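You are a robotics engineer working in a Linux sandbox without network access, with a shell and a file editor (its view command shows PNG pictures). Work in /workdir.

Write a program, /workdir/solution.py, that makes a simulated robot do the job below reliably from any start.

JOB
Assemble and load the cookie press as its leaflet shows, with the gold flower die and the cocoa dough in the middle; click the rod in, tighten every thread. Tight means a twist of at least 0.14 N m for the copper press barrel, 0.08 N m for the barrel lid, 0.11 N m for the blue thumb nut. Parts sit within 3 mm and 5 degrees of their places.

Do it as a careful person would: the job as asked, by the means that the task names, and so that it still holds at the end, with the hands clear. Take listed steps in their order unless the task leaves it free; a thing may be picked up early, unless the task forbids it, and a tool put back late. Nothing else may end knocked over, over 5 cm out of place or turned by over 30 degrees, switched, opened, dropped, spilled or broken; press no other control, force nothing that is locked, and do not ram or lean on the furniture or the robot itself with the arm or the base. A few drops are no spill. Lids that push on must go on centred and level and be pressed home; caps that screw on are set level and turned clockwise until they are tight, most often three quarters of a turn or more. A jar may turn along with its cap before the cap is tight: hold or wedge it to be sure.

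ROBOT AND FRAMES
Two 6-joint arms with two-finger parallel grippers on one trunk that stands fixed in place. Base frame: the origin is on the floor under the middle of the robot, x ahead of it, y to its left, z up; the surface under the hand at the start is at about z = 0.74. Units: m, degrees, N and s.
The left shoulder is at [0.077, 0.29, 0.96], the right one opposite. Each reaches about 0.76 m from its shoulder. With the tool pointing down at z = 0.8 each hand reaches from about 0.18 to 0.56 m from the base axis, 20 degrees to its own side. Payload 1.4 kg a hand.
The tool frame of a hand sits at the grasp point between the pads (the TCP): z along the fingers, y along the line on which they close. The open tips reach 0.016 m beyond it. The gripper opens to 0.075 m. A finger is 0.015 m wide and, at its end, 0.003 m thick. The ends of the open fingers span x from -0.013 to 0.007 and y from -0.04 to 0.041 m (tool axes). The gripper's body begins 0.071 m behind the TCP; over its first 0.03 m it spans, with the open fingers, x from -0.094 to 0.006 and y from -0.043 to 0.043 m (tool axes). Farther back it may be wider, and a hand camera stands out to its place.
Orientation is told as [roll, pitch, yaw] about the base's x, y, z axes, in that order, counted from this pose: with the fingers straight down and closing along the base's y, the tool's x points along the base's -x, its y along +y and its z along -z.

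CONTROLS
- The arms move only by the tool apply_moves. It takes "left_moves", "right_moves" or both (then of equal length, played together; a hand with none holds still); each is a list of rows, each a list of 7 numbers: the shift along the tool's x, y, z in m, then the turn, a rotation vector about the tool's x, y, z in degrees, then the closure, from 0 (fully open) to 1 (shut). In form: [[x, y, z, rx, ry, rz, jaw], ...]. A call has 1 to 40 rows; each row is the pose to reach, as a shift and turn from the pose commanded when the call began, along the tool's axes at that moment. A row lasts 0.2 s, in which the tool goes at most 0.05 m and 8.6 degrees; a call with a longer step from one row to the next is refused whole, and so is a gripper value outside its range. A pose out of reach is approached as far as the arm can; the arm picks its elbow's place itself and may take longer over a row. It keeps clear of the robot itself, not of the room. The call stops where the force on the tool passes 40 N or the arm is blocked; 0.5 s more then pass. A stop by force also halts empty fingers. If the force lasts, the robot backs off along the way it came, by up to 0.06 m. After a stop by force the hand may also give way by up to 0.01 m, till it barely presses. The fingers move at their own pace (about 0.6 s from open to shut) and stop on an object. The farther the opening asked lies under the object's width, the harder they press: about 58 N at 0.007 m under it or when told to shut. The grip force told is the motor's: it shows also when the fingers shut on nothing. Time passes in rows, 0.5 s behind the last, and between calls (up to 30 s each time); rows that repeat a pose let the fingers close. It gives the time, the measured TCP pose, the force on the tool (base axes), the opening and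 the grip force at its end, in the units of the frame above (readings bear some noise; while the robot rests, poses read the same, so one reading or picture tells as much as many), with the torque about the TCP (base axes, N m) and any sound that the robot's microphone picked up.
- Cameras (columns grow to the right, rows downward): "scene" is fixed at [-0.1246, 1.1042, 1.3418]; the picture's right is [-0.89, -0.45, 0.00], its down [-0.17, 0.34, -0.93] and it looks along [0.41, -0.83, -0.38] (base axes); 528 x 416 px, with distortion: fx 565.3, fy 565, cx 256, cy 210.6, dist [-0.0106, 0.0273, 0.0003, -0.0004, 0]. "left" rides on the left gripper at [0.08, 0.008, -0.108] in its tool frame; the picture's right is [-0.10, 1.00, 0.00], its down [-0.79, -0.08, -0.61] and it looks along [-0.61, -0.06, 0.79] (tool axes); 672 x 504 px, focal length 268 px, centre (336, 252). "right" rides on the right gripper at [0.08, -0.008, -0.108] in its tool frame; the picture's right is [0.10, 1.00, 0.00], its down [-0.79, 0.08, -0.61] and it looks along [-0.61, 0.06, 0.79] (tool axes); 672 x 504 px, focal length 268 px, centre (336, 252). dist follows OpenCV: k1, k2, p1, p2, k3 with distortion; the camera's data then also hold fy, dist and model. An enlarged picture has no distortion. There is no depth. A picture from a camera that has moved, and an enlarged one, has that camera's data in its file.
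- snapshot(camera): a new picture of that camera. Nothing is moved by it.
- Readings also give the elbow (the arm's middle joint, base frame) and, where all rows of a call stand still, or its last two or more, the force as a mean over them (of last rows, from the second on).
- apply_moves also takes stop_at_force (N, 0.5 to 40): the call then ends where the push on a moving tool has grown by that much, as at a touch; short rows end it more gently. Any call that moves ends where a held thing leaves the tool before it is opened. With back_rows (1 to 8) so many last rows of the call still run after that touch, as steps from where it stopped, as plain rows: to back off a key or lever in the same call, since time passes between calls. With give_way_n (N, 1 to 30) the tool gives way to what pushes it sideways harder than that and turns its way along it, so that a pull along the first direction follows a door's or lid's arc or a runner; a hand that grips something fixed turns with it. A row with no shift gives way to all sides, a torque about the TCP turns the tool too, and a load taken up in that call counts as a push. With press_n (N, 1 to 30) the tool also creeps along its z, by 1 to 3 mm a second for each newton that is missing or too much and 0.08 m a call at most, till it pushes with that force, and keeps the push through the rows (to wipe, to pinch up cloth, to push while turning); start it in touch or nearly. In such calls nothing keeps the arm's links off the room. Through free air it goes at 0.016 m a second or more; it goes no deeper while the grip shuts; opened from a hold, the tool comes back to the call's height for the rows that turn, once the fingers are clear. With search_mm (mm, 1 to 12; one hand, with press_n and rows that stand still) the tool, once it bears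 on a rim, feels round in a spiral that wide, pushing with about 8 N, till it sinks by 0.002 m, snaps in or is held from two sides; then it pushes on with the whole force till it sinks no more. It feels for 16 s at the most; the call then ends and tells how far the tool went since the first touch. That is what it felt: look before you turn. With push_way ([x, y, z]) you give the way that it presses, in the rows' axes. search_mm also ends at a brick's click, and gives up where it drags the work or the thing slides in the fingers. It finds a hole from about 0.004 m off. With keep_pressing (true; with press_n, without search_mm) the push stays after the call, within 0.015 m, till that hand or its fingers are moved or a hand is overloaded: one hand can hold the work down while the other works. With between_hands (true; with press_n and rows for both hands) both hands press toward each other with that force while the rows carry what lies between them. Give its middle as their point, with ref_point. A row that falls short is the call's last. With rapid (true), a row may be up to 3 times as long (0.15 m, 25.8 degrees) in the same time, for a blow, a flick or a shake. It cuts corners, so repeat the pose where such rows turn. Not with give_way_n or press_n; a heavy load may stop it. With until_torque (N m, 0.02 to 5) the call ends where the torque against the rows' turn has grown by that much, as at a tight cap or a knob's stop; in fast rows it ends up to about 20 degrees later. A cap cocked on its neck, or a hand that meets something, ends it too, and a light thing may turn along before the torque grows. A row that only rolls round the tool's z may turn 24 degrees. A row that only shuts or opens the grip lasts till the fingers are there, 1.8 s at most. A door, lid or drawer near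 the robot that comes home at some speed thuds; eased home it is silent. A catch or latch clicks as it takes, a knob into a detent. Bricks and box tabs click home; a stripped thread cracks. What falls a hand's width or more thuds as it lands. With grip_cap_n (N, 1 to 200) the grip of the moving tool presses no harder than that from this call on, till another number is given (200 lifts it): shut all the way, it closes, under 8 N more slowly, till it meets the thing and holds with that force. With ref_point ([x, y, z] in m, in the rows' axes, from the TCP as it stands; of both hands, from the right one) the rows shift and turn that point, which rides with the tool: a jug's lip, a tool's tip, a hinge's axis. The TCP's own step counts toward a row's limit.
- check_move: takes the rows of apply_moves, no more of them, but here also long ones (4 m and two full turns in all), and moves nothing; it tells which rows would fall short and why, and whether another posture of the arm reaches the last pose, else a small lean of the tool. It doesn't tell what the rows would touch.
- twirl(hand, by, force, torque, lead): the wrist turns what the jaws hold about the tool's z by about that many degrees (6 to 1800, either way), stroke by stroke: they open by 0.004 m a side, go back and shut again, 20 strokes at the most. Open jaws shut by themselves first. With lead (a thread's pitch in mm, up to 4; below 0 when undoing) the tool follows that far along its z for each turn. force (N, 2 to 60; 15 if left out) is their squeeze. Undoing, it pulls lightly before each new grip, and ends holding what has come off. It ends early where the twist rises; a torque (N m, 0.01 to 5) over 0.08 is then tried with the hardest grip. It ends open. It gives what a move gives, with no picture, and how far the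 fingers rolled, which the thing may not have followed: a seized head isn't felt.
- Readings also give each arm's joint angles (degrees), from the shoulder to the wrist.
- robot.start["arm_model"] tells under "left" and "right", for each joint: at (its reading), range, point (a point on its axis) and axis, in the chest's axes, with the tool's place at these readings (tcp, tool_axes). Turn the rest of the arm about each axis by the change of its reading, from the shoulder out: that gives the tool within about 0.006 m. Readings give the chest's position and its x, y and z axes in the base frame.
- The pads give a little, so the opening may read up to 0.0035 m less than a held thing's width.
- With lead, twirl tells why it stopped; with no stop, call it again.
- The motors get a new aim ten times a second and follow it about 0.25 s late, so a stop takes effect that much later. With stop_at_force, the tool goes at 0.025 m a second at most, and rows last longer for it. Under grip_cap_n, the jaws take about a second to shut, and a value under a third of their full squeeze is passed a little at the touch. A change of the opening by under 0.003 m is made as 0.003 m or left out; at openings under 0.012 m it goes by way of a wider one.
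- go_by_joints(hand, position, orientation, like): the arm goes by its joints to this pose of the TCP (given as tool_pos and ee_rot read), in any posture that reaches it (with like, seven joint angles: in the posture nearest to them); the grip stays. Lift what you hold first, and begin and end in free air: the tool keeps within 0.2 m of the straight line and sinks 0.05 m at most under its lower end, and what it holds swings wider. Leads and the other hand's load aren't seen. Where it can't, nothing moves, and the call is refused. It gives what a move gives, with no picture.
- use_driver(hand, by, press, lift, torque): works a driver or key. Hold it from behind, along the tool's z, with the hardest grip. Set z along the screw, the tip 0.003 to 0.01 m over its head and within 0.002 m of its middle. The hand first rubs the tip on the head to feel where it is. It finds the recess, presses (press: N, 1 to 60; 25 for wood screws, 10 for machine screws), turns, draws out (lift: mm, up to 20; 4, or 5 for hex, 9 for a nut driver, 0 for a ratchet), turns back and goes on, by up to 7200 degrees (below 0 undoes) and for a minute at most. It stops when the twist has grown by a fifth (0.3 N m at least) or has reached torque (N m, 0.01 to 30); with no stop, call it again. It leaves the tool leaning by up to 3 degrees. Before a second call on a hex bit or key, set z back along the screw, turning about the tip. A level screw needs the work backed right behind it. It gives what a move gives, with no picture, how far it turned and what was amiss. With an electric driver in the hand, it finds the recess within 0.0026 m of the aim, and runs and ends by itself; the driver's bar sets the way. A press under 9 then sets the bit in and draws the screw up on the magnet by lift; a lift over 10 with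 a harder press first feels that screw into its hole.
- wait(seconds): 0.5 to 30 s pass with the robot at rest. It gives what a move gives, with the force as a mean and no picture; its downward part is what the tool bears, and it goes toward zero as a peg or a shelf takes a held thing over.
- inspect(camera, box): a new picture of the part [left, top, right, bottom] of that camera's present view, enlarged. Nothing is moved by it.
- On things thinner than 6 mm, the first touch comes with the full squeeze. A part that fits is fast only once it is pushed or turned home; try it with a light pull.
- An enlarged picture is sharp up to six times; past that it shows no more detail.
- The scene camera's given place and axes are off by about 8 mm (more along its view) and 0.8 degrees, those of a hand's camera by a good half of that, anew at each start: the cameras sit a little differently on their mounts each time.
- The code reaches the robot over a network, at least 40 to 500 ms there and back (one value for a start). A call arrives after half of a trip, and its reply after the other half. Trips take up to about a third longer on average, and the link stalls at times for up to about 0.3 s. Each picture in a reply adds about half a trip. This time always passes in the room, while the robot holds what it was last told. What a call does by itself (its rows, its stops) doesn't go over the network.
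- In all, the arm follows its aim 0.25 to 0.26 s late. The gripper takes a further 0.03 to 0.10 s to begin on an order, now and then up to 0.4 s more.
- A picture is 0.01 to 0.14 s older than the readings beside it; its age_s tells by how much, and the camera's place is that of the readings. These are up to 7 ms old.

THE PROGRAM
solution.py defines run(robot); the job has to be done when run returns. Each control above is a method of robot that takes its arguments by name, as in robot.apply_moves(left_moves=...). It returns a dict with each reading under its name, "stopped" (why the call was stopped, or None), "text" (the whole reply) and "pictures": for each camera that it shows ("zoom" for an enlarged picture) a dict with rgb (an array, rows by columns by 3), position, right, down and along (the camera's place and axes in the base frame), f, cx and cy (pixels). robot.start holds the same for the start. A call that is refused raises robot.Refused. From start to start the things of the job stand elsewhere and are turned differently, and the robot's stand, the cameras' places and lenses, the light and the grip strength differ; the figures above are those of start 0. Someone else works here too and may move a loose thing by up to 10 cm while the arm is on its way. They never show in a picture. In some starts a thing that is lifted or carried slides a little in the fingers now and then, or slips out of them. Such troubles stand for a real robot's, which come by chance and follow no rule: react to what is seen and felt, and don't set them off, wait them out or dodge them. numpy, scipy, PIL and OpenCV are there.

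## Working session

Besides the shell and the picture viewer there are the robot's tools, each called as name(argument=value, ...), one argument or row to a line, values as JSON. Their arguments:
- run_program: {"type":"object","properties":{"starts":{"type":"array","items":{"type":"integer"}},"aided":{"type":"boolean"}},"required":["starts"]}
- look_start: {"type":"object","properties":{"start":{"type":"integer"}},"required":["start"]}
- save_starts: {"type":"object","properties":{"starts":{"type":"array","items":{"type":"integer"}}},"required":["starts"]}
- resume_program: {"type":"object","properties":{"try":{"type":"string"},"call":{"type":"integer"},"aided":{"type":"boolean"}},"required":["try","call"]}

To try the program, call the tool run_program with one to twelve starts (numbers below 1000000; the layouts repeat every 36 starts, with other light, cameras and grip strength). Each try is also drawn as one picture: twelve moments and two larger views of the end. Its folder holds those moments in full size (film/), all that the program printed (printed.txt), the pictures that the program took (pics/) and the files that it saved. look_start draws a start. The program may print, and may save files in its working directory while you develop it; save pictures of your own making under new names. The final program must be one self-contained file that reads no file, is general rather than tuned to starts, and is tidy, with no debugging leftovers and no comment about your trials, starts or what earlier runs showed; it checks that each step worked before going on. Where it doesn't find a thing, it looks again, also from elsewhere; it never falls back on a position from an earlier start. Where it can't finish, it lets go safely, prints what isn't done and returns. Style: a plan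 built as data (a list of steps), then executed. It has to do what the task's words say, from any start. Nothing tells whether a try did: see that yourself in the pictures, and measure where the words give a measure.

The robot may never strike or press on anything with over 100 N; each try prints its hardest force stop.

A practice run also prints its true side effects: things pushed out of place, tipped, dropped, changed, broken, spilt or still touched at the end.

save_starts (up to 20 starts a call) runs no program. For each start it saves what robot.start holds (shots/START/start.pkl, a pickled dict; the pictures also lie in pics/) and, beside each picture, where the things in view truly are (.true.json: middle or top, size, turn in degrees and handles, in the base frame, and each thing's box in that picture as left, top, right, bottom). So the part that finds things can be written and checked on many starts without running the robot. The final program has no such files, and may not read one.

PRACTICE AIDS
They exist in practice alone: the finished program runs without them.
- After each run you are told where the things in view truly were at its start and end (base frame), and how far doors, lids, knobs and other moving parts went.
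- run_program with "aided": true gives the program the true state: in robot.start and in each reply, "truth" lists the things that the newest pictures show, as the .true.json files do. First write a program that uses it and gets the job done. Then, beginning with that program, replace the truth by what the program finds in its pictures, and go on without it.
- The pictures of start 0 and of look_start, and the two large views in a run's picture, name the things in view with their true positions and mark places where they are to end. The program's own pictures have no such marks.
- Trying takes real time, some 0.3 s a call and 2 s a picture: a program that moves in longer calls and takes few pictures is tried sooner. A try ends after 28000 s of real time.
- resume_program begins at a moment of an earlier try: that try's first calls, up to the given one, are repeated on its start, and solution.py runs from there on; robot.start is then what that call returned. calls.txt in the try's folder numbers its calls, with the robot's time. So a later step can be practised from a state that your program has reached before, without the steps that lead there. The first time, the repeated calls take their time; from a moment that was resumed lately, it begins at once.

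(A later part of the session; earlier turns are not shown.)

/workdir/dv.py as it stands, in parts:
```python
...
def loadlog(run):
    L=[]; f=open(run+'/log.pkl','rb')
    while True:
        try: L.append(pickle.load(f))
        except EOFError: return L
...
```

resume_program(
  try="029_start0",
  call=198,
)

```text
start 0: the program ran to its end; ended at 446 s after 41 calls; force stops 0; side effects: cp dough1 broken; cp dough2 broken; cp dough3 broken; picture: runs/030_start0/film.png
truly, at the start (base frame, m): cookie press foot middle [0.433, 0.132, 0.756], turned 97.0 degrees; flower die middle [0.393, 0.33, 0.763], turned -88.0 degrees; honey dough round middle [0.402, -0.089, 0.759], turned -92.0 degrees; cocoa dough round middle [0.342, -0.051, 0.759], turned -92.0 degrees; honey dough round middle [0.34, -0.122, 0.759], turned -92.0 degrees; press piston middle [0.25, 0.153, 0.753], turned 9.0 degrees; press handle middle [0.322, 0.085, 0.746], turned 58.0 degrees; copper press barrel middle [0.524, 0.199, 0.765], turned -90.0 degrees; piston rod middle [0.506, -0.034, 0.795], turned -83.0 degrees; barrel lid middle [0.543, 0.08, 0.751], turned -148.0 degrees; blue thumb nut middle [0.255, 0.093, 0.748], turned -69.0 degrees; dough plate middle [0.362, -0.088, 0.746], turned -92.0 degrees; star die middle [0.313, 0.327, 0.763], turned -88.0 degrees; rod holder middle [0.506, -0.034, 0.756], turned -83.0 degrees; die holder middle [0.393, 0.33, 0.75], turned -88.0 degrees; ribbon die middle [0.473, 0.334, 0.763], turned -88.0 degrees
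truly, at the end (base frame, m): cookie press foot middle [0.347, 0.194, 0.756], turned 37.0 degrees; honey dough round middle [-10.75, -0.3, -59.985], turned -92.0 degrees; cocoa dough round middle [-10.75, 0.7, -59.985], turned -92.0 degrees; honey dough round middle [-10.75, 1.7, -59.985], turned -92.0 degrees; press piston middle [0.25, 0.153, 0.753], turned 9.0 degrees; press handle middle [0.322, 0.085, 0.746], turned 58.0 degrees; copper press barrel middle [0.347, 0.194, 0.82], turned -165.0 degrees; piston rod middle [0.506, -0.034, 0.795], turned -83.0 degrees; barrel lid middle [0.543, 0.08, 0.751], turned -148.0 degrees; blue thumb nut middle [0.255, 0.093, 0.748], turned -69.0 degrees; dough plate middle [0.362, -0.088, 0.746], turned -92.0 degrees; rod holder middle [0.506, -0.034, 0.756], turned -83.0 degrees; star die middle [0.313, 0.327, 0.763], turned -88.0 degrees; die holder middle [0.393, 0.33, 0.75], turned -88.0 degrees; ribbon die middle [0.473, 0.334, 0.763], turned -88.0 degrees; cookie press leaflet middle [0.75, 0.137, 0.873], turned -85.0 degrees
[198] plan honey 4.02 [  0. -10. -47.] [  0.36  -9.45 -15.06]
[210] died 46.2/0.0~1.0 43.3/0.0~4.1 40.3/0.1~1.5 39.2/0.0 35.5/0.1 CRASH
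[212] plan honey 3.88 [  0. -10. -62.] [  0.2   -9.38 -15.03]
[222] died 45.9/0.2~1.1 42.5/0.0~0.7 39.6/0.1~1.2 38.9/0.1~1.5 35.5/0.0 CRASH
[224] plan cocoa 3.66 [  0.   0. -47.] [  0.36   0.55 -15.  ]
[237] died 46.2/0.1 43.3/0.1 40.3/0.3 39.2/0.0~1.1 35.5/0.0~0.6 CRASH
```

```bash
cd /workdir && cat > solution.py <<'E'
def run(robot):
    def jaw(*ws, **kw):
        r = robot.apply_moves(left_moves=[[0,0,0,0,0,0,1-w/75.1] for w in ws], **kw)
        return r['left_width'] * 1000, r['left_grasp_force'], r['t']
    jaw(56, grip_cap_n=200)
    for w0, ws in ((52, [47.2]), (52, [47.2] * 2), (52, [46.6]), (52, [46.6] * 2), (50.5, [46.6]), (55, [46.6]), (55, [46.6] * 2), (52, [45.6]), (55, [50, 47]), (55, [53, 50])):
        out = []
        for k in range(10):
            a = jaw(w0); b = jaw(*ws); out.append('%.1f>%.1f/%.0f' % (a[0], b[0], b[1]))
        print(w0, ws, *out)
E
```

```text
(no output)
```

resume_program(
  try="020_start0",
  call=194,
)

```text
start 0: the program ran to its end; ended at 624 s after 201 calls; force stops 0; side effects: none; picture: runs/031_start0/film.png
truly, at the start (base frame, m): cookie press foot middle [0.433, 0.132, 0.756], turned 97.0 degrees; flower die middle [0.393, 0.33, 0.763], turned -88.0 degrees; honey dough round middle [0.402, -0.089, 0.759], turned -92.0 degrees; cocoa dough round middle [0.342, -0.051, 0.759], turned -92.0 degrees; honey dough round middle [0.34, -0.122, 0.759], turned -92.0 degrees; press piston middle [0.25, 0.153, 0.753], turned 9.0 degrees; press handle middle [0.322, 0.085, 0.746], turned 58.0 degrees; copper press barrel middle [0.524, 0.199, 0.765], turned -90.0 degrees; piston rod middle [0.506, -0.034, 0.795], turned -83.0 degrees; barrel lid middle [0.543, 0.08, 0.751], turned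 -148.0 degrees; blue thumb nut middle [0.255, 0.093, 0.748], turned -69.0 degrees; dough plate middle [0.362, -0.088, 0.746], turned -92.0 degrees; star die middle [0.313, 0.327, 0.763], turned -88.0 degrees; rod holder middle [0.506, -0.034, 0.756], turned -83.0 degrees; die holder middle [0.393, 0.33, 0.75], turned -88.0 degrees; ribbon die middle [0.473, 0.334, 0.763], turned -88.0 degrees
truly, at the end (base frame, m): cookie press foot middle [0.347, 0.196, 0.756], turned 27.0 degrees; honey dough round middle [0.402, -0.089, 0.759], turned -92.0 degrees; cocoa dough round middle [0.342, -0.051, 0.759], turned -92.0 degrees; honey dough round middle [0.34, -0.122, 0.759], turned -92.0 degrees; press piston middle [0.25, 0.153, 0.753], turned 9.0 degrees; press handle middle [0.322, 0.085, 0.746], turned 58.0 degrees; copper press barrel middle [0.347, 0.196, 0.82], turned -174.0 degrees; piston rod middle [0.506, -0.034, 0.795], turned -83.0 degrees; barrel lid middle [0.543, 0.08, 0.751], turned -148.0 degrees; blue thumb nut middle [0.255, 0.093, 0.748], turned -69.0 degrees; star die middle [0.313, 0.327, 0.763], turned -88.0 degrees; die holder middle [0.393, 0.33, 0.75], turned -88.0 degrees; ribbon die middle [0.473, 0.334, 0.763], turned -88.0 degrees; rod holder middle [0.506, -0.034, 0.756], turned -83.0 degrees; dough plate middle [0.362, -0.088, 0.746], turned -92.0 degrees; sugar bee middle [0.495, 0.51, 0.764], turned 0.0 degrees
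52 [47.2] 51.4>47.7/19 51.8>48.1/6 52.2>48.1/6 52.2>48.1/6 52.2>48.1/6 52.2>48.1/6 52.2>48.1/5 52.2>48.1/6 52.2>48.1/6 52.2>48.1/6
52 [47.2, 47.2] 52.2>48.1/6 52.2>48.1/6 52.2>48.1/6 52.2>48.1/6 52.2>48.1/6 52.2>48.1/6 52.2>48.1/6 52.2>48.1/6 52.2>48.1/6 52.2>48.1/6
52 [46.6] 52.2>47.7/12 51.8>47.7/12 51.8>47.7/13 51.8>47.7/22 51.8>48.1/8 52.2>47.7/12 51.8>48.1/7 52.2>47.7/12 51.8>48.1/7 52.2>47.7/12
52 [46.6, 46.6] 51.8>48.1/7 52.2>47.7/12 51.8>48.1/7 52.2>47.7/12 51.8>47.7/12 51.8>47.7/12 51.8>48.1/7 52.2>47.7/12 51.8>48.1/7 52.2>47.7/12
50.5 [46.6] 50.7>48.1/7 51.1>47.7/12 50.7>47.7/12 50.7>48.1/7 51.1>47.7/13 50.7>47.7/12 50.7>48.1/7 51.1>47.7/12 50.7>47.7/12 50.7>47.7/12
55 [46.6] 54.8>47.7/12 54.8>47.7/12 54.8>48.1/7 55.1>47.7/12 54.8>48.1/7 55.1>47.7/22 54.8>48.1/8 55.1>47.7/12 54.8>48.1/8 55.1>47.7/12
55 [46.6, 46.6] 54.8>48.1/7 55.1>47.7/12 54.8>48.1/7 55.1>47.7/12 54.8>47.4/6 54.4>47.7/6 54.8>47.7/6 54.8>47.7/5 54.8>47.7/6 54.8>47.7/5
52 [45.6] 51.4>47.4/10 51.4>47.4/11 51.4>47.4/11 51.4>47.4/11 51.4>47.4/12 51.4>47.4/12 51.4>47.4/11 51.4>47.4/12 51.4>47.4/12 51.4>47.4/12
55 [50, 47] 54.4>47.7/7 54.8>47.7/6 54.8>47.7/6 54.8>47.7/6 54.8>47.7/6 54.8>47.7/6 54.8>47.7/6 54.8>47.7/6 54.8>47.7/6 54.8>47.7/6
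55 [53, 50] 54.8>49.6/0 54.8>49.6/0 54.8>49.6/0 54.8>49.6/0 54.8>49.6/0 54.8>49.6/0 54.8>49.6/0 54.8>49.6/0 54.8>49.6/0 54.8>49.6/0
```

```bash
cd /workdir && python3 - <<'E'
from dv import *
for run,lo,hi in (('runs/029_start0',200,226),('runs/029_start0',306,310),('runs/030_start0',204,238)):
    t=0
    for n,name,kw,r in loadlog(run):
        if name in('note','start') or 't' not in r: continue
        if lo<=n<=hi and 'left_moves' in kw and not np.any(np.abs(np.array(kw['left_moves'])[:,:6])>1e-7): print(n,'%.1fs'%(r['t']-t),np.round((1-np.array(kw['left_moves'])[:,6])*75.1,1),r['left_width'],r['left_grasp_force'],np.array(r['left_tool_pos'])*1000,r['left_ft_force'],r['stopped'],'crash' in r['text'])
        t=r['t']
E
tail -n 9 runs/024_start0/calls.txt | tr '\n' ' '; python3 - <<'E'
import numpy as np
t=np.array([float(l.split()[1]) for l in open('/workdir/runs/031_start0/calls.txt') if l[0].isdigit()][-201:]); d=np.diff(t)[1::2]
for k in range(10): print(np.round(d[10*k:10*k+10],1))
E
```

```text
203 1.2s [43. 43.] 0.0433 0.0 [403.  -91.1 778.8] [2.6, -2.2, -0.7] None False
204 2.0s [38.2 38.2] 0.0389 0.1 [403.3 -91.5 779.1] [1.6, -1.7, 0.5] None True
205 1.3s [50. 50.] 0.0496 0.0 [403.3 -91.5 779.1] [1.7, -0.5, -0.8] None False
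215 1.1s [43. 43.] 0.0425 0.1 [ 338.4 -123.9  778.1] [2.6, -2.7, 0.2] None False
216 1.2s [38.2 38.2] 0.0381 2.4 [ 338.5 -123.9  778.1] [1.1, -0.9, -1.1] None False
217 1.1s [50. 50.] 0.0503 0.0 [ 338.5 -123.9  778.1] [0.0, 0.5, -0.9] None False
224 1.3s [43. 43.] 0.0433 0.1 [ 335.9 -121.3  780.5] [-1.3, 2.3, -0.2] None False
225 1.2s [38.2 38.2] 0.0385 1.0 [ 336.  -121.3  780.8] [-1.1, 2.5, 0.8] None False
226 1.3s [50. 50.] 0.0503 0.0 [ 335.8 -121.5  780.8] [-1.9, 2.2, -1.0] None False
308 1.0s [43. 43.] 0.0433 0.1 [344.6 -52.8 778.6] [1.2, -2.0, 0.3] None False
309 2.4s [38.2 38.2] 0.0389 0.1 [344.7 -52.7 778.6] [1.2, -1.5, -0.7] None True
310 1.2s [50. 50.] 0.0496 0.0 [344.7 -52.6 778.6] [1.0, -2.2, 0.4] None False
206 1.1s [46.] 0.0462 0.0 [402.8 -92.1 780.6] [1.1, -0.4, -0.6] None False
207 1.3s [43.2] 0.0433 0.0 [402.  -91.  776.7] [-0.6, -0.2, -0.4] None False
208 0.9s [40.3] 0.0403 0.1 [402.3 -91.2 778.2] [-3.1, 3.0, 0.3] None False
209 1.6s [46.3 42.3 39.3] 0.0392 0.0 [402.3 -91.1 778.3] [-0.2, 0.7, 0.4] None False
210 1.7s [45.2 41.2 38.2] 0.0355 0.1 [402.4 -91.  778.3] [0.6, 0.1, -0.8] None True
211 1.1s [50. 50.] 0.0496 0.0 [402.4 -91.  778.3] [-0.1, -0.6, -0.3] None False
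218 1.3s [46.] 0.0459 0.2 [ 337.3 -122.3  778.9] [-1.9, 2.8, -0.3] None False
219 0.8s [42.9] 0.0425 0.0 [ 337.7 -122.9  778.8] [0.7, 0.2, 0.7] None False
220 1.4s [39.5] 0.0396 0.1 [ 337.7 -122.8  777.6] [1.3, -1.7, 0.2] None False
221 1.7s [45.6 41.6 38.6] 0.0389 0.1 [ 336.8 -121.7  778.1] [-0.9, 3.1, 0.5] None False
222 1.4s [44.9 40.9 37.9] 0.0355 0.0 [ 336.9 -121.9  778.2] [-1.6, 2.6, -1.0] None True
223 1.1s [50. 50.] 0.0503 0.0 [ 336.9 -121.9  778.3] [-1.2, 3.3, 0.0] None False
233 1.0s [46.] 0.0462 0.1 [344.2 -53.  778.7] [-0.6, -0.7, 0.5] None False
234 0.9s [43.2] 0.0433 0.1 [344.2 -53.  778.7] [-0.5, -0.1, -0.3] None False
235 1.4s [40.3] 0.0403 0.3 [344.3 -52.9 778.7] [0.2, 0.7, -0.5] None False
236 1.2s [46.3 42.3 39.3] 0.0392 0.0 [343.8 -52.7 777.7] [-2.0, 2.6, 0.3] None False
237 1.7s [45.2 41.2 38.2] 0.0355 0.0 [343.7 -53.2 777.9] [0.2, -0.4, 0.3] None True
238 1.2s [50. 50.] 0.0496 0.2 [344.  -52.9 777.9] [-0.9, 0.5, -0.5] None False
205 401.6 s apply_moves 206 402.8 s apply_moves 207 404.1 s apply_moves 208 405.3 s apply_moves 209 406.4 s apply_moves 210 407.9 s apply_moves 211 413.7 s apply_moves 212 415.0 s apply_moves 213 416.7 s apply_moves [0.8 1.  1.  1.1 1.1 0.9 0.9 1.  1.  1.1]
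[1.1 1.1 1.2 1.2 1.2 1.4 1.1 1.3 1.2 1.2]
[1.6 1.6 1.6 0.9 1.  1.7 1.1 1.8 1.1 2. ]
[1.2 2.  1.3 1.6 1.9 1.8 1.3 1.7 1.3 2. ]
[0.9 1.7 1.6 0.9 1.6 1.5 1.1 1.8 1.4 1.6]
[1.5 1.8 1.1 1.4 1.1 0.9 1.  1.7 1.1 1.8]
[1.2 1.5 1.2 2.  1.8 1.1 1.1 1.  1.2 1.2]
[1.  1.3 1.1 0.9 1.1 1.1 0.8 0.8 1.  1. ]
[1.7 1.3 1.1 1.2 1.2 1.3 1.3 1.3 1.3 1.3]
[1.1 1.1 1.2 1.2 1.2 1.2 1.3 1.1 1.1 1.1]
```

```bash
cd /workdir && ls && wc -l src/* exp/* && cat src/geom.py src/arm.py
```

```text
camfit.py
dims.py
dims2.py
dims3.py
dv.py
errm.py
exp
fing.py
fing2.py
lay.py
mk.py
mont.py
pics
runs
shots
solution.py
src
start0
t1.py
t10.py
t11.py
t12.py
t13.py
t14.py
t2.py
t3.py
t4.py
t5.py
t6.py
t7.py
t8.py
t9.py
v
    1 src/ORDER
  233 src/arm.py
  254 src/edges.py
  152 src/geom.py
  138 src/hands.py
   24 src/parts.py
   32 src/shapes.py
  166 src/world.py
   11 exp/common.py
   93 exp/dev.py
   16 exp/e2.py
   20 exp/e3.py
   31 exp/e4.py
   14 exp/e5.py
   43 exp/m1.py
   38 exp/m10.py
   35 exp/m2.py
   27 exp/m3.py
   35 exp/m4.py
   23 exp/m5.py
   34 exp/m6.py
   39 exp/m7.py
   24 exp/m8.py
   31 exp/m9.py
 1514 total
import math

import cv2
import numpy as np
from scipy import ndimage, optimize, spatial
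from scipy.spatial.transform import Rotation

UP = np.array([0.0, 0.0, 1.0])
FINGERS_DOWN = np.diag([-1.0, 1.0, -1.0])


def unit(v):
    v = np.asarray(v, float)
    return v / np.linalg.norm(v, axis=-1, keepdims=True)


def rot(vector):
    return cv2.Rodrigues(np.asarray(vector, float))[0]


def rotvec(matrix):
    return Rotation.from_matrix(matrix).as_rotvec()


def pose(position=(0, 0, 0), axes=np.eye(3)):
    T = np.eye(4)
    T[:3, :3], T[:3, 3] = axes, position
    return T


def inv(T):
    return pose(-T[:3, :3].T @ T[:3, 3], T[:3, :3].T)


def apply(T, points):
    return np.asarray(points, float) @ T[:3, :3].T + T[:3, 3]


def shifted(T, shift):
    return pose(T[:3, 3] + shift, T[:3, :3])


def turned(T, vector, about):
    R = rot(vector)
    return pose(about + R @ (T[:3, 3] - about), R @ T[:3, :3])


def swing(a, b):
    """Rotation vector that takes direction a to direction b."""
    c = np.cross(a, b)
    s = np.linalg.norm(c)
    return c / s * math.atan2(s, np.dot(a, b)) if s > 1e-9 else np.zeros(3)


def between(A, B, share):
    turn = rotvec(A[:3, :3].T @ B[:3, :3])
    return pose(A[:3, 3] + share * (B[:3, 3] - A[:3, 3]), A[:3, :3] @ rot(share * turn))


def gap(A, B):
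    """Distance in m and angle in degrees between two poses."""
    return np.linalg.norm(A[:3, 3] - B[:3, 3]), math.degrees(np.linalg.norm(rotvec(A[:3, :3].T @ B[:3, :3])))


def wrap(angle, period=2 * math.pi):
    return (angle + period / 2) % period - period / 2


def heading(degrees):
    return np.array([math.cos(math.radians(degrees)), math.sin(math.radians(degrees)), 0.0])


def hand_axes(yaw, pitch=0.0, roll=0.0):
    """Tool axes, fingers down, then rolled, pitched and yawed (degrees)."""
    return Rotation.from_euler("xyz", [roll, pitch, yaw], degrees=True).as_matrix() @ FINGERS_DOWN


def rpy(axes):
    return Rotation.from_matrix(axes @ FINGERS_DOWN).as_euler("xyz", degrees=True)


def turns_about(axis, angles):
    """Rotation matrices about one axis for an array of angles."""
    K = np.array([[0, -axis[2], axis[1]], [axis[2], 0, -axis[0]], [-axis[1], axis[0], 0]])
    a = np.asarray(angles, float)[..., None, None]
    return np.eye(3) + np.sin(a) * K + (1 - np.cos(a)) * (K @ K)


def angle_about(axis, a, b):
    """Signed angle from a to b, seen along the axis."""
    along = (a @ axis) * (b @ axis)
    return np.arctan2(np.cross(a, b) @ axis, np.sum(a * b, -1) - along)


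class Chain:
    """Kinematics of one arm, in the base frame and in radians."""

    def __init__(self, model, chest):
        used = [0, 1, 3, 4, 5, 6]
        self.q0 = np.radians(model["at"])[used]
        self.low, self.high = np.radians(model["range"])[used].T
        self.points = apply(chest, model["point"])[used]
        self.axes = unit(np.array(model["axis"])[used] @ chest[:3, :3].T)
        u, _, v = np.linalg.svd(np.array(model["tool_axes"]).T)
        self.tool = chest @ pose(model["tcp"], u @ v)
        self.wrist = self.points[4] + self.axes[4] * (self.axes[4] @ (self.points[5] - self.points[4]))

    def links(self, q):
        """The displacement of each link from where the model gives it: [..., 6, 4, 4]."""
        q = np.asarray(q, float)
        out, T = [], np.eye(4)
        for j in range(6):
            step = np.zeros(q.shape[:-1] + (4, 4))
            step[..., :3, :3] = turns_about(self.axes[j], q[..., j] - self.q0[j])
            step[..., :3, 3] = self.points[j] - step[..., :3, :3] @ self.points[j]
            step[..., 3, 3] = 1
            T = T @ step
            out.append(T)
        return np.stack(out, -3)

    def forward(self, q):
        return self.links(q)[..., 5, :, :] @ self.tool

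    def solve(self, T):
        """Elbow-up joint angles for tool poses, and the room (rad) left to the nearest limit."""
        D = np.asarray(T) @ inv(self.tool)
        a, p = self.axes, self.points
        wrist = D[..., :3, :3] @ self.wrist + D[..., :3, 3]
        d1 = angle_about(a[0], self.wrist - p[0], wrist - p[0])
        back = turns_about(a[0], -d1)
        R = back @ D[..., :3, :3]
        wrist = (back @ (wrist - p[0])[..., None])[..., 0] + p[0]
        roll_axis = R @ a[5]
        side = np.cross(a[4], a[5]) @ a[1]
        d5 = (np.arcsin(np.clip(roll_axis @ a[1], -1, 1)) - math.asin(a[5] @ a[1])) * np.sign(side)
        R5 = turns_about(a[4], d5)
        pitch = angle_about(a[1], R5 @ a[5], roll_axis)
        Rp = turns_about(a[1], pitch)
        d6 = angle_about(a[5], a[4], np.swapaxes(Rp @ R5, -1, -2) @ R @ a[4])
        reach = wrist - Rp @ (self.wrist - p[3]) - p[1]
        flat = np.eye(3) - np.outer(a[1], a[1])
        upper, fore = flat @ (p[2] - p[1]), flat @ (p[3] - p[2])
        lu, lf = np.linalg.norm(upper), np.linalg.norm(fore)
        cosine = (np.sum((reach @ flat) ** 2, -1) - lu ** 2 - lf ** 2) / (2 * lu * lf)
        bend = angle_about(a[1], upper, fore)
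        d3 = np.sign(bend) * np.arccos(np.clip(cosine, -1, 1)) - bend
        d2 = angle_about(a[1], upper + turns_about(a[1], d3) @ fore, reach)
        q = self.q0 + np.stack([d1, d2, d3, pitch - d2 - d3, d5, d6], -1)
        middle = (self.low + self.high) / 2
        q = middle + wrap(q - middle)
        room = np.minimum(q - self.low, self.high - q).min(-1)
        return q, np.where(np.abs(cosine) > 1, 1 - np.abs(cosine), room)


TABLE = 0.74
FINGER = np.array([(6.5, 0, 15.7), (-4.6, 0, 15.8), (-16.9, 0, 2.2), (-34.6, 0, -24.9), (6.45, 2.5, 15.25), (7.6, 6.6, -13.2),
                   (9.3, 20, -49.7), (6.1, 1.7, 15.8), (7, 0, -50), (-50, 0, -50), (-4.6, 2.5, 15.3), (-45, 18, -50)])
FINGER_BALLS = np.array([(5, 1.5, 14.5, 1.5), (-3, 1.5, 14.5, 1.5), (4.5, 2, 7, 2.5), (-9, 2, 7, 2), (4, 2.5, -2, 3),
                         (-17, 2, -2, 2.5), (4, 3.5, -15, 4), (-12, 3.5, -15, 4), (-27, 3, -15, 4), (1, 7, -32, 7),
                         (-22, 7, -32, 7), (-44, 5, -32, 6), (-3, 11, -52, 11), (-35, 11, -52, 11), (-62, 8, -48, 9),
                         (-92, 8, -58, 9)]) / 1000
HAND_BALLS = np.array([(x, y, -86, 15) for x in (-9, -44, -79) for y in (-28, 0, 28)]
                      + [(-44, 0, -122, 32), (-44, 0, -160, 34), (15, 0, -118, 14), (50, 0, -122, 14),
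                         (88, 0, -121, 26)]) / 1000
FRICTION = np.radians([0.2, 0.8, 0.5, 0.2, 0.22, 0.22])
SCATTER = np.radians([0.06, 0.17, 0.3, 0.13, 0.05, 0.1])
FULL_GRIP = 200


class Trouble(Exception):
    """A step did not go as it should."""


class Lines(Block):
    """Edges that hide nothing."""

    def hides(self, points, eye):
        return np.zeros(len(points), bool)


class Arm:
    """One arm with its camera. Joint angles q and poses are true ones: the readings plus the offsets found."""

    def __init__(self, robot, side):
        start = robot.start
        self.robot, self.side = robot, side
        self.sign = 1 if side == "left" else -1
        self.chain = Chain(start["arm_model"][side], pose(start["chest position"], np.array(start["chest axes"]).T))
        self.base = self.chain.points[0] * [1, 1, 0]
        self.offsets = np.zeros(6)
        self.note(start)
        along, right = unit([-0.6095, -0.06 * self.sign, 0.7905]), unit([-0.098 * self.sign, 0.9952, 0])
        self.mount = self.told_mount = camera_pose({"position": [0.0798, 0.008 * self.sign, -0.1077], "right": right,
                                                    "down": np.cross(along, right), "along": along})
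        self.aim, self.adrift = self.reading, False
        self.friction, self.sag, self.way = FRICTION.copy(), np.zeros(6), np.zeros(6)
        self.doubt = np.array([np.diag([0.004, 0.25 * friction]) ** 2 for friction in FRICTION])
        self.jaw, self.held = 0.0, None
        self.fingers = [Block(FINGER * [1, s, 1]) for s in (-1, 1)]

    def note(self, reply):
        told = {key[len(self.side) + 1:]: value for key, value in reply.items() if key.startswith(self.side + "_")}
        self.reading = self.chain.solve(pose(told["tool_pos"], hand_axes(*told["ee_rot"][::-1])))[0]
        self.width, self.squeeze = told["width"], told["grasp_force"]
        self.force, self.torque = np.array(told.get("mean force", told["ft_force"])), np.array(told["torque"])
        self.stopped, self.text = reply["stopped"], reply["text"]

    @property
    def q(self):
        return self.reading + self.offsets

    @property
    def tool(self):
        return self.chain.forward(self.q)

    def finger_solids(self):
        tool = self.tool
        return [(finger, tool @ pose([0, s * self.width / 2, 0])) for finger, s in zip(self.fingers, (-1, 1))]

    def balls(self, q, width=None):
        """Centres [..., n, 3] and radii of balls that cover the hand, wrist and arm."""
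        links = self.chain.links(q)
        tool = links[..., 5, :, :] @ self.chain.tool
        half = np.array([0, (self.width if width is None else width) / 2, 0, 0])
        hand = np.vstack([FINGER_BALLS + half, (FINGER_BALLS + half) * [1, -1, 1, 1], HAND_BALLS])
        centres = [np.einsum("...ij,nj->...ni", tool[..., :3, :3], hand[:, :3]) + tool[..., None, :3, 3]]
        p = self.chain.points
        on_links = [(1, p[1:2] + np.outer([0.5, 0.75, 1], p[2] - p[1])), (2, p[2:3] + np.outer([0.25, 0.5, 0.75, 1], p[3] - p[2])),
                    (3, np.array([p[4] + 0.02 * unit(p[4] - self.chain.wrist)]))]
        for link, points in on_links:
            T = links[..., link, :, :]
            centres.append(np.einsum("...ij,nj->...ni", T[..., :3, :3], points) + T[..., None, :3, 3])
        return np.concatenate(centres, -2), np.r_[hand[:, 3], np.full(8, 0.042)]

    def send(self, aims, **options):
        """Play commanded joint angles as rows."""
        for first in range(0, len(aims), 40):
            part = aims[first:first + 40]
            steps = inv(self.chain.forward(self.aim)) @ self.chain.forward(part)
            rows = np.c_[steps[:, :3, 3], np.degrees(rotvec(steps[:, :3, :3])), np.full(len(part), self.jaw)]
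            self.note(self.robot.apply_moves(**{self.side + "_moves": rows.tolist()}, **options))
            self.aim = part[-1]
            if self.stopped or "press_n" in options or "give_way_n" in options:
                self.lose_aim()
                break

    def lose_aim(self):
        self.aim, self.adrift, self.way = self.reading + self.sag, True, np.zeros(6)
        self.doubt[:, 0, 0] += 1e-4

    def regain_aim(self):
        if self.adrift:
            T = self.chain.forward(self.reading)
            self.note(self.robot.go_by_joints(hand=self.side, position=T[:3, 3].tolist(), orientation=rpy(T[:3, :3]).tolist()))
            self.aim, self.adrift, self.sag, self.way = self.chain.solve(T)[0], False, np.zeros(6), np.zeros(6)

    def follow(self, path, speed, steady=False, learn=True, **options):
        """Move along joint angles at a speed in m a row, leading each joint by its friction."""
        path = np.vstack([self.q, path])
        tools = self.chain.forward(path)
        shift = np.linalg.norm(np.diff(tools[:, :3, 3], axis=0), axis=1)
        turn = np.linalg.norm(rotvec(np.swapaxes(tools[:-1, :3, :3], 1, 2) @ tools[1:, :3, :3]), axis=1)
        turn = np.maximum(turn, np.abs(np.diff(path, axis=0)).max(1))
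        rows = np.r_[0, np.cumsum(np.maximum(shift / speed, turn / min(0.1, 5 * speed)) + 1e-9)]
        count = int(rows[-1] * (1 if steady else 1.5)) + (1 if steady else 2)
        share = np.arange(count + 1) / count
        share = share if steady else share ** 2 * (3 - 2 * share)
        goals = np.stack([np.interp(share * rows[-1], rows, joint) for joint in path.T], 1)
        aims, mark, way = [], goals[0], np.zeros(6)
        for goal in goals[1:]:
            moves = np.abs(goal - mark) > 5e-4
            way, mark = np.where(moves, np.sign(goal - mark), way), np.where(moves, goal, mark)
            aims.append(goal - self.offsets + self.sag + self.friction * way)
        before, self.way = self.reading, way
        self.send(np.array(aims), **options)
        self.doubt[:, 0, 0] += 1e-4 * shift.sum() + 1e-7
        if learn and not self.stopped and not options:
            surprise = np.clip(self.aim - self.reading - self.sag - self.friction * way, -0.02, 0.02)
            stuck = np.abs(self.reading - before) < 5e-4
            surprise = np.where(stuck, np.abs(goals[-1] - goals[0]).clip(0, 0.003) * way, surprise)
            self.learn(surprise, np.abs(mark - goals[0]) > 5e-4, 0.002 + 0.06 * speed)

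    def learn(self, surprise, moved, noise):
        """A Kalman step for each joint's sag and friction, from how far it ended off its expected place."""
        effect = np.stack([moved, self.way * moved], 1)
        spread = np.einsum("jab,jb->ja", self.doubt, effect)
        gain = spread / (np.sum(spread * effect, 1) + noise ** 2)[:, None]
        self.doubt -= gain[:, :, None] * spread[:, None]
        self.sag = self.sag + gain[:, 0] * surprise
        self.friction = np.clip(self.friction + gain[:, 1] * surprise, 0.3 * FRICTION, 2.5 * FRICTION)

    def line(self, goal, start=None):
        """Joint angles along the straight way to a pose."""
        start = self.tool if start is None else start
        shift, turn = gap(start, goal)
        count = int(max(shift / 0.004, turn / 2)) + 1
        path, room = self.chain.solve(np.array([between(start, goal, (k + 1) / count) for k in range(count)]))
        if room[-1] < -0.02:
            raise Trouble(f"the {self.side} arm cannot reach there")
        return path

    def slide(self, goal, within=None, point=(0, 0, 0), speed=0.008):
        """Go straight to a pose; with within, correct until a point of the tool is that near."""
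        if gap(self.tool, goal)[0] > 0.004 or gap(self.tool, goal)[1] > 1.5:
            self.follow(self.line(goal), speed)
            self.expect_free()
        for attempt in range(8 if within else 0):
            if np.linalg.norm(self.miss(goal, point)) < within * (1 + attempt / 6):
                break
            self.nudge(goal, point)

    def miss(self, goal, point, q=None):
        """How far a point of the tool is from where it should be, with the tool's turn counted as a length."""
        tool = self.chain.forward(self.q if q is None else q)
        return np.r_[apply(goal, point) - apply(tool, point), 0.04 * rotvec(goal[:3, :3] @ tool[:3, :3].T)]

    def nudge(self, goal, point):
        """Correct a small miss with the joints that do it with the least scatter."""
        miss = self.miss(goal, point)
        J = np.array([(miss - self.miss(goal, point, self.q + 1e-4 * joint)) / 1e-4 for joint in np.eye(6)]).T
        choices = []
        for used in np.array(list(np.ndindex((2,) * 6))[1:]):
            step = np.linalg.lstsq(J * used, miss, rcond=1e-6)[0] * used
            choices.append((np.sum((J @ step - miss) ** 2) + np.sum((J * SCATTER * used) ** 2), step))
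        self.follow([self.q + min(choices, key=lambda choice: choice[0])[1]], 0.01, steady=True)
        self.expect_free()

    def expect_free(self):
        if self.stopped:
            raise Trouble(f"the {self.side} arm was stopped: {self.stopped}")

    def relax(self):
        """Aim each joint at where it is, so that it rests in the middle of its friction."""
        if self.way.any():
            self.way = np.zeros(6)
            self.send(np.array([self.reading + self.sag]))

    def set_jaw(self, opening, force=None):
        """Open to a width, or shut (opening 0) with a force."""
        self.relax()
        self.jaw = float(np.clip(1 - opening / 0.0751, 0, 1))
        self.doubt[:, 0, 0] += 1e-5
        self.send(np.array([self.aim] * 2), **({} if force is None else {"grip_cap_n": force}))

    def picture(self, points=None):
        """A new picture, enlarged round the points if any are given; T is the camera's pose."""
        box = None
        if points is not None:
            seen = apply(inv(self.tool @ self.mount), points)
            pixels = 267.6 * seen[:, :2] / np.maximum(seen[:, 2:], 0.02) + [336, 252]
            low, high = np.clip(pixels.min(0), 0, [672, 504]), np.clip(pixels.max(0), 0, [672, 504])
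            size = np.array([4, 3]) * int(np.clip(np.max((high - low) / [4, 3]) + 1, 28, 168))
            corner = np.clip((low + high - size) / 2, 0, [672, 504] - size).astype(int)
            box = [*corner.tolist(), *(corner + size).tolist()] if size[0] < 600 else None
        if box:
            data = self.robot.inspect(camera=self.side, box=box)["pictures"]["zoom"]
        else:
            data = self.robot.snapshot(camera=self.side)["pictures"][self.side]
        return self.adopt(data)

    def adopt(self, data):
        self.reading = self.chain.solve(camera_pose(data) @ inv(self.told_mount))[0]
        picture = Picture(data)
        picture.arm, picture.reading, picture.T = self, self.reading, self.tool @ self.mount
        picture.fingers = [(shape, inv(picture.T) @ T) for shape, T in self.finger_solids()]
        return picture

    def find_mount(self, picture):
        """Place the camera on the hand by the edges of the open fingers."""
        body = []
        for s in (-1, 1):
            v = FINGER * [1, s, 1] + [0, s * self.width * 500, 0]
            lines = [(0.9 * v[a] + 0.1 * v[b], 0.1 * v[a] + 0.9 * v[b]) for a, b in ((0, 1), (1, 2), (2, 3), (4, 5), (5, 6))]
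            body.append((Lines(v, lines + [(v[7] - [0, 0.4, 0], v[7] + [0, 0.4, 0])]), np.eye(4)))
        guess = inv(self.told_mount)
        fit = locate(picture, body, guess, pose(axes=guess[:3, :3]), [0.005] * 3 + [0.008] * 3)
        if fit is None or fit.support < 0.5:
            return False
        self.mount = inv(fit.T)
        return True


def camera_pose(data):
    u, _, v = np.linalg.svd(np.array([data["right"], data["down"], data["along"]]).T)
    return pose(data["position"], u @ v)
```

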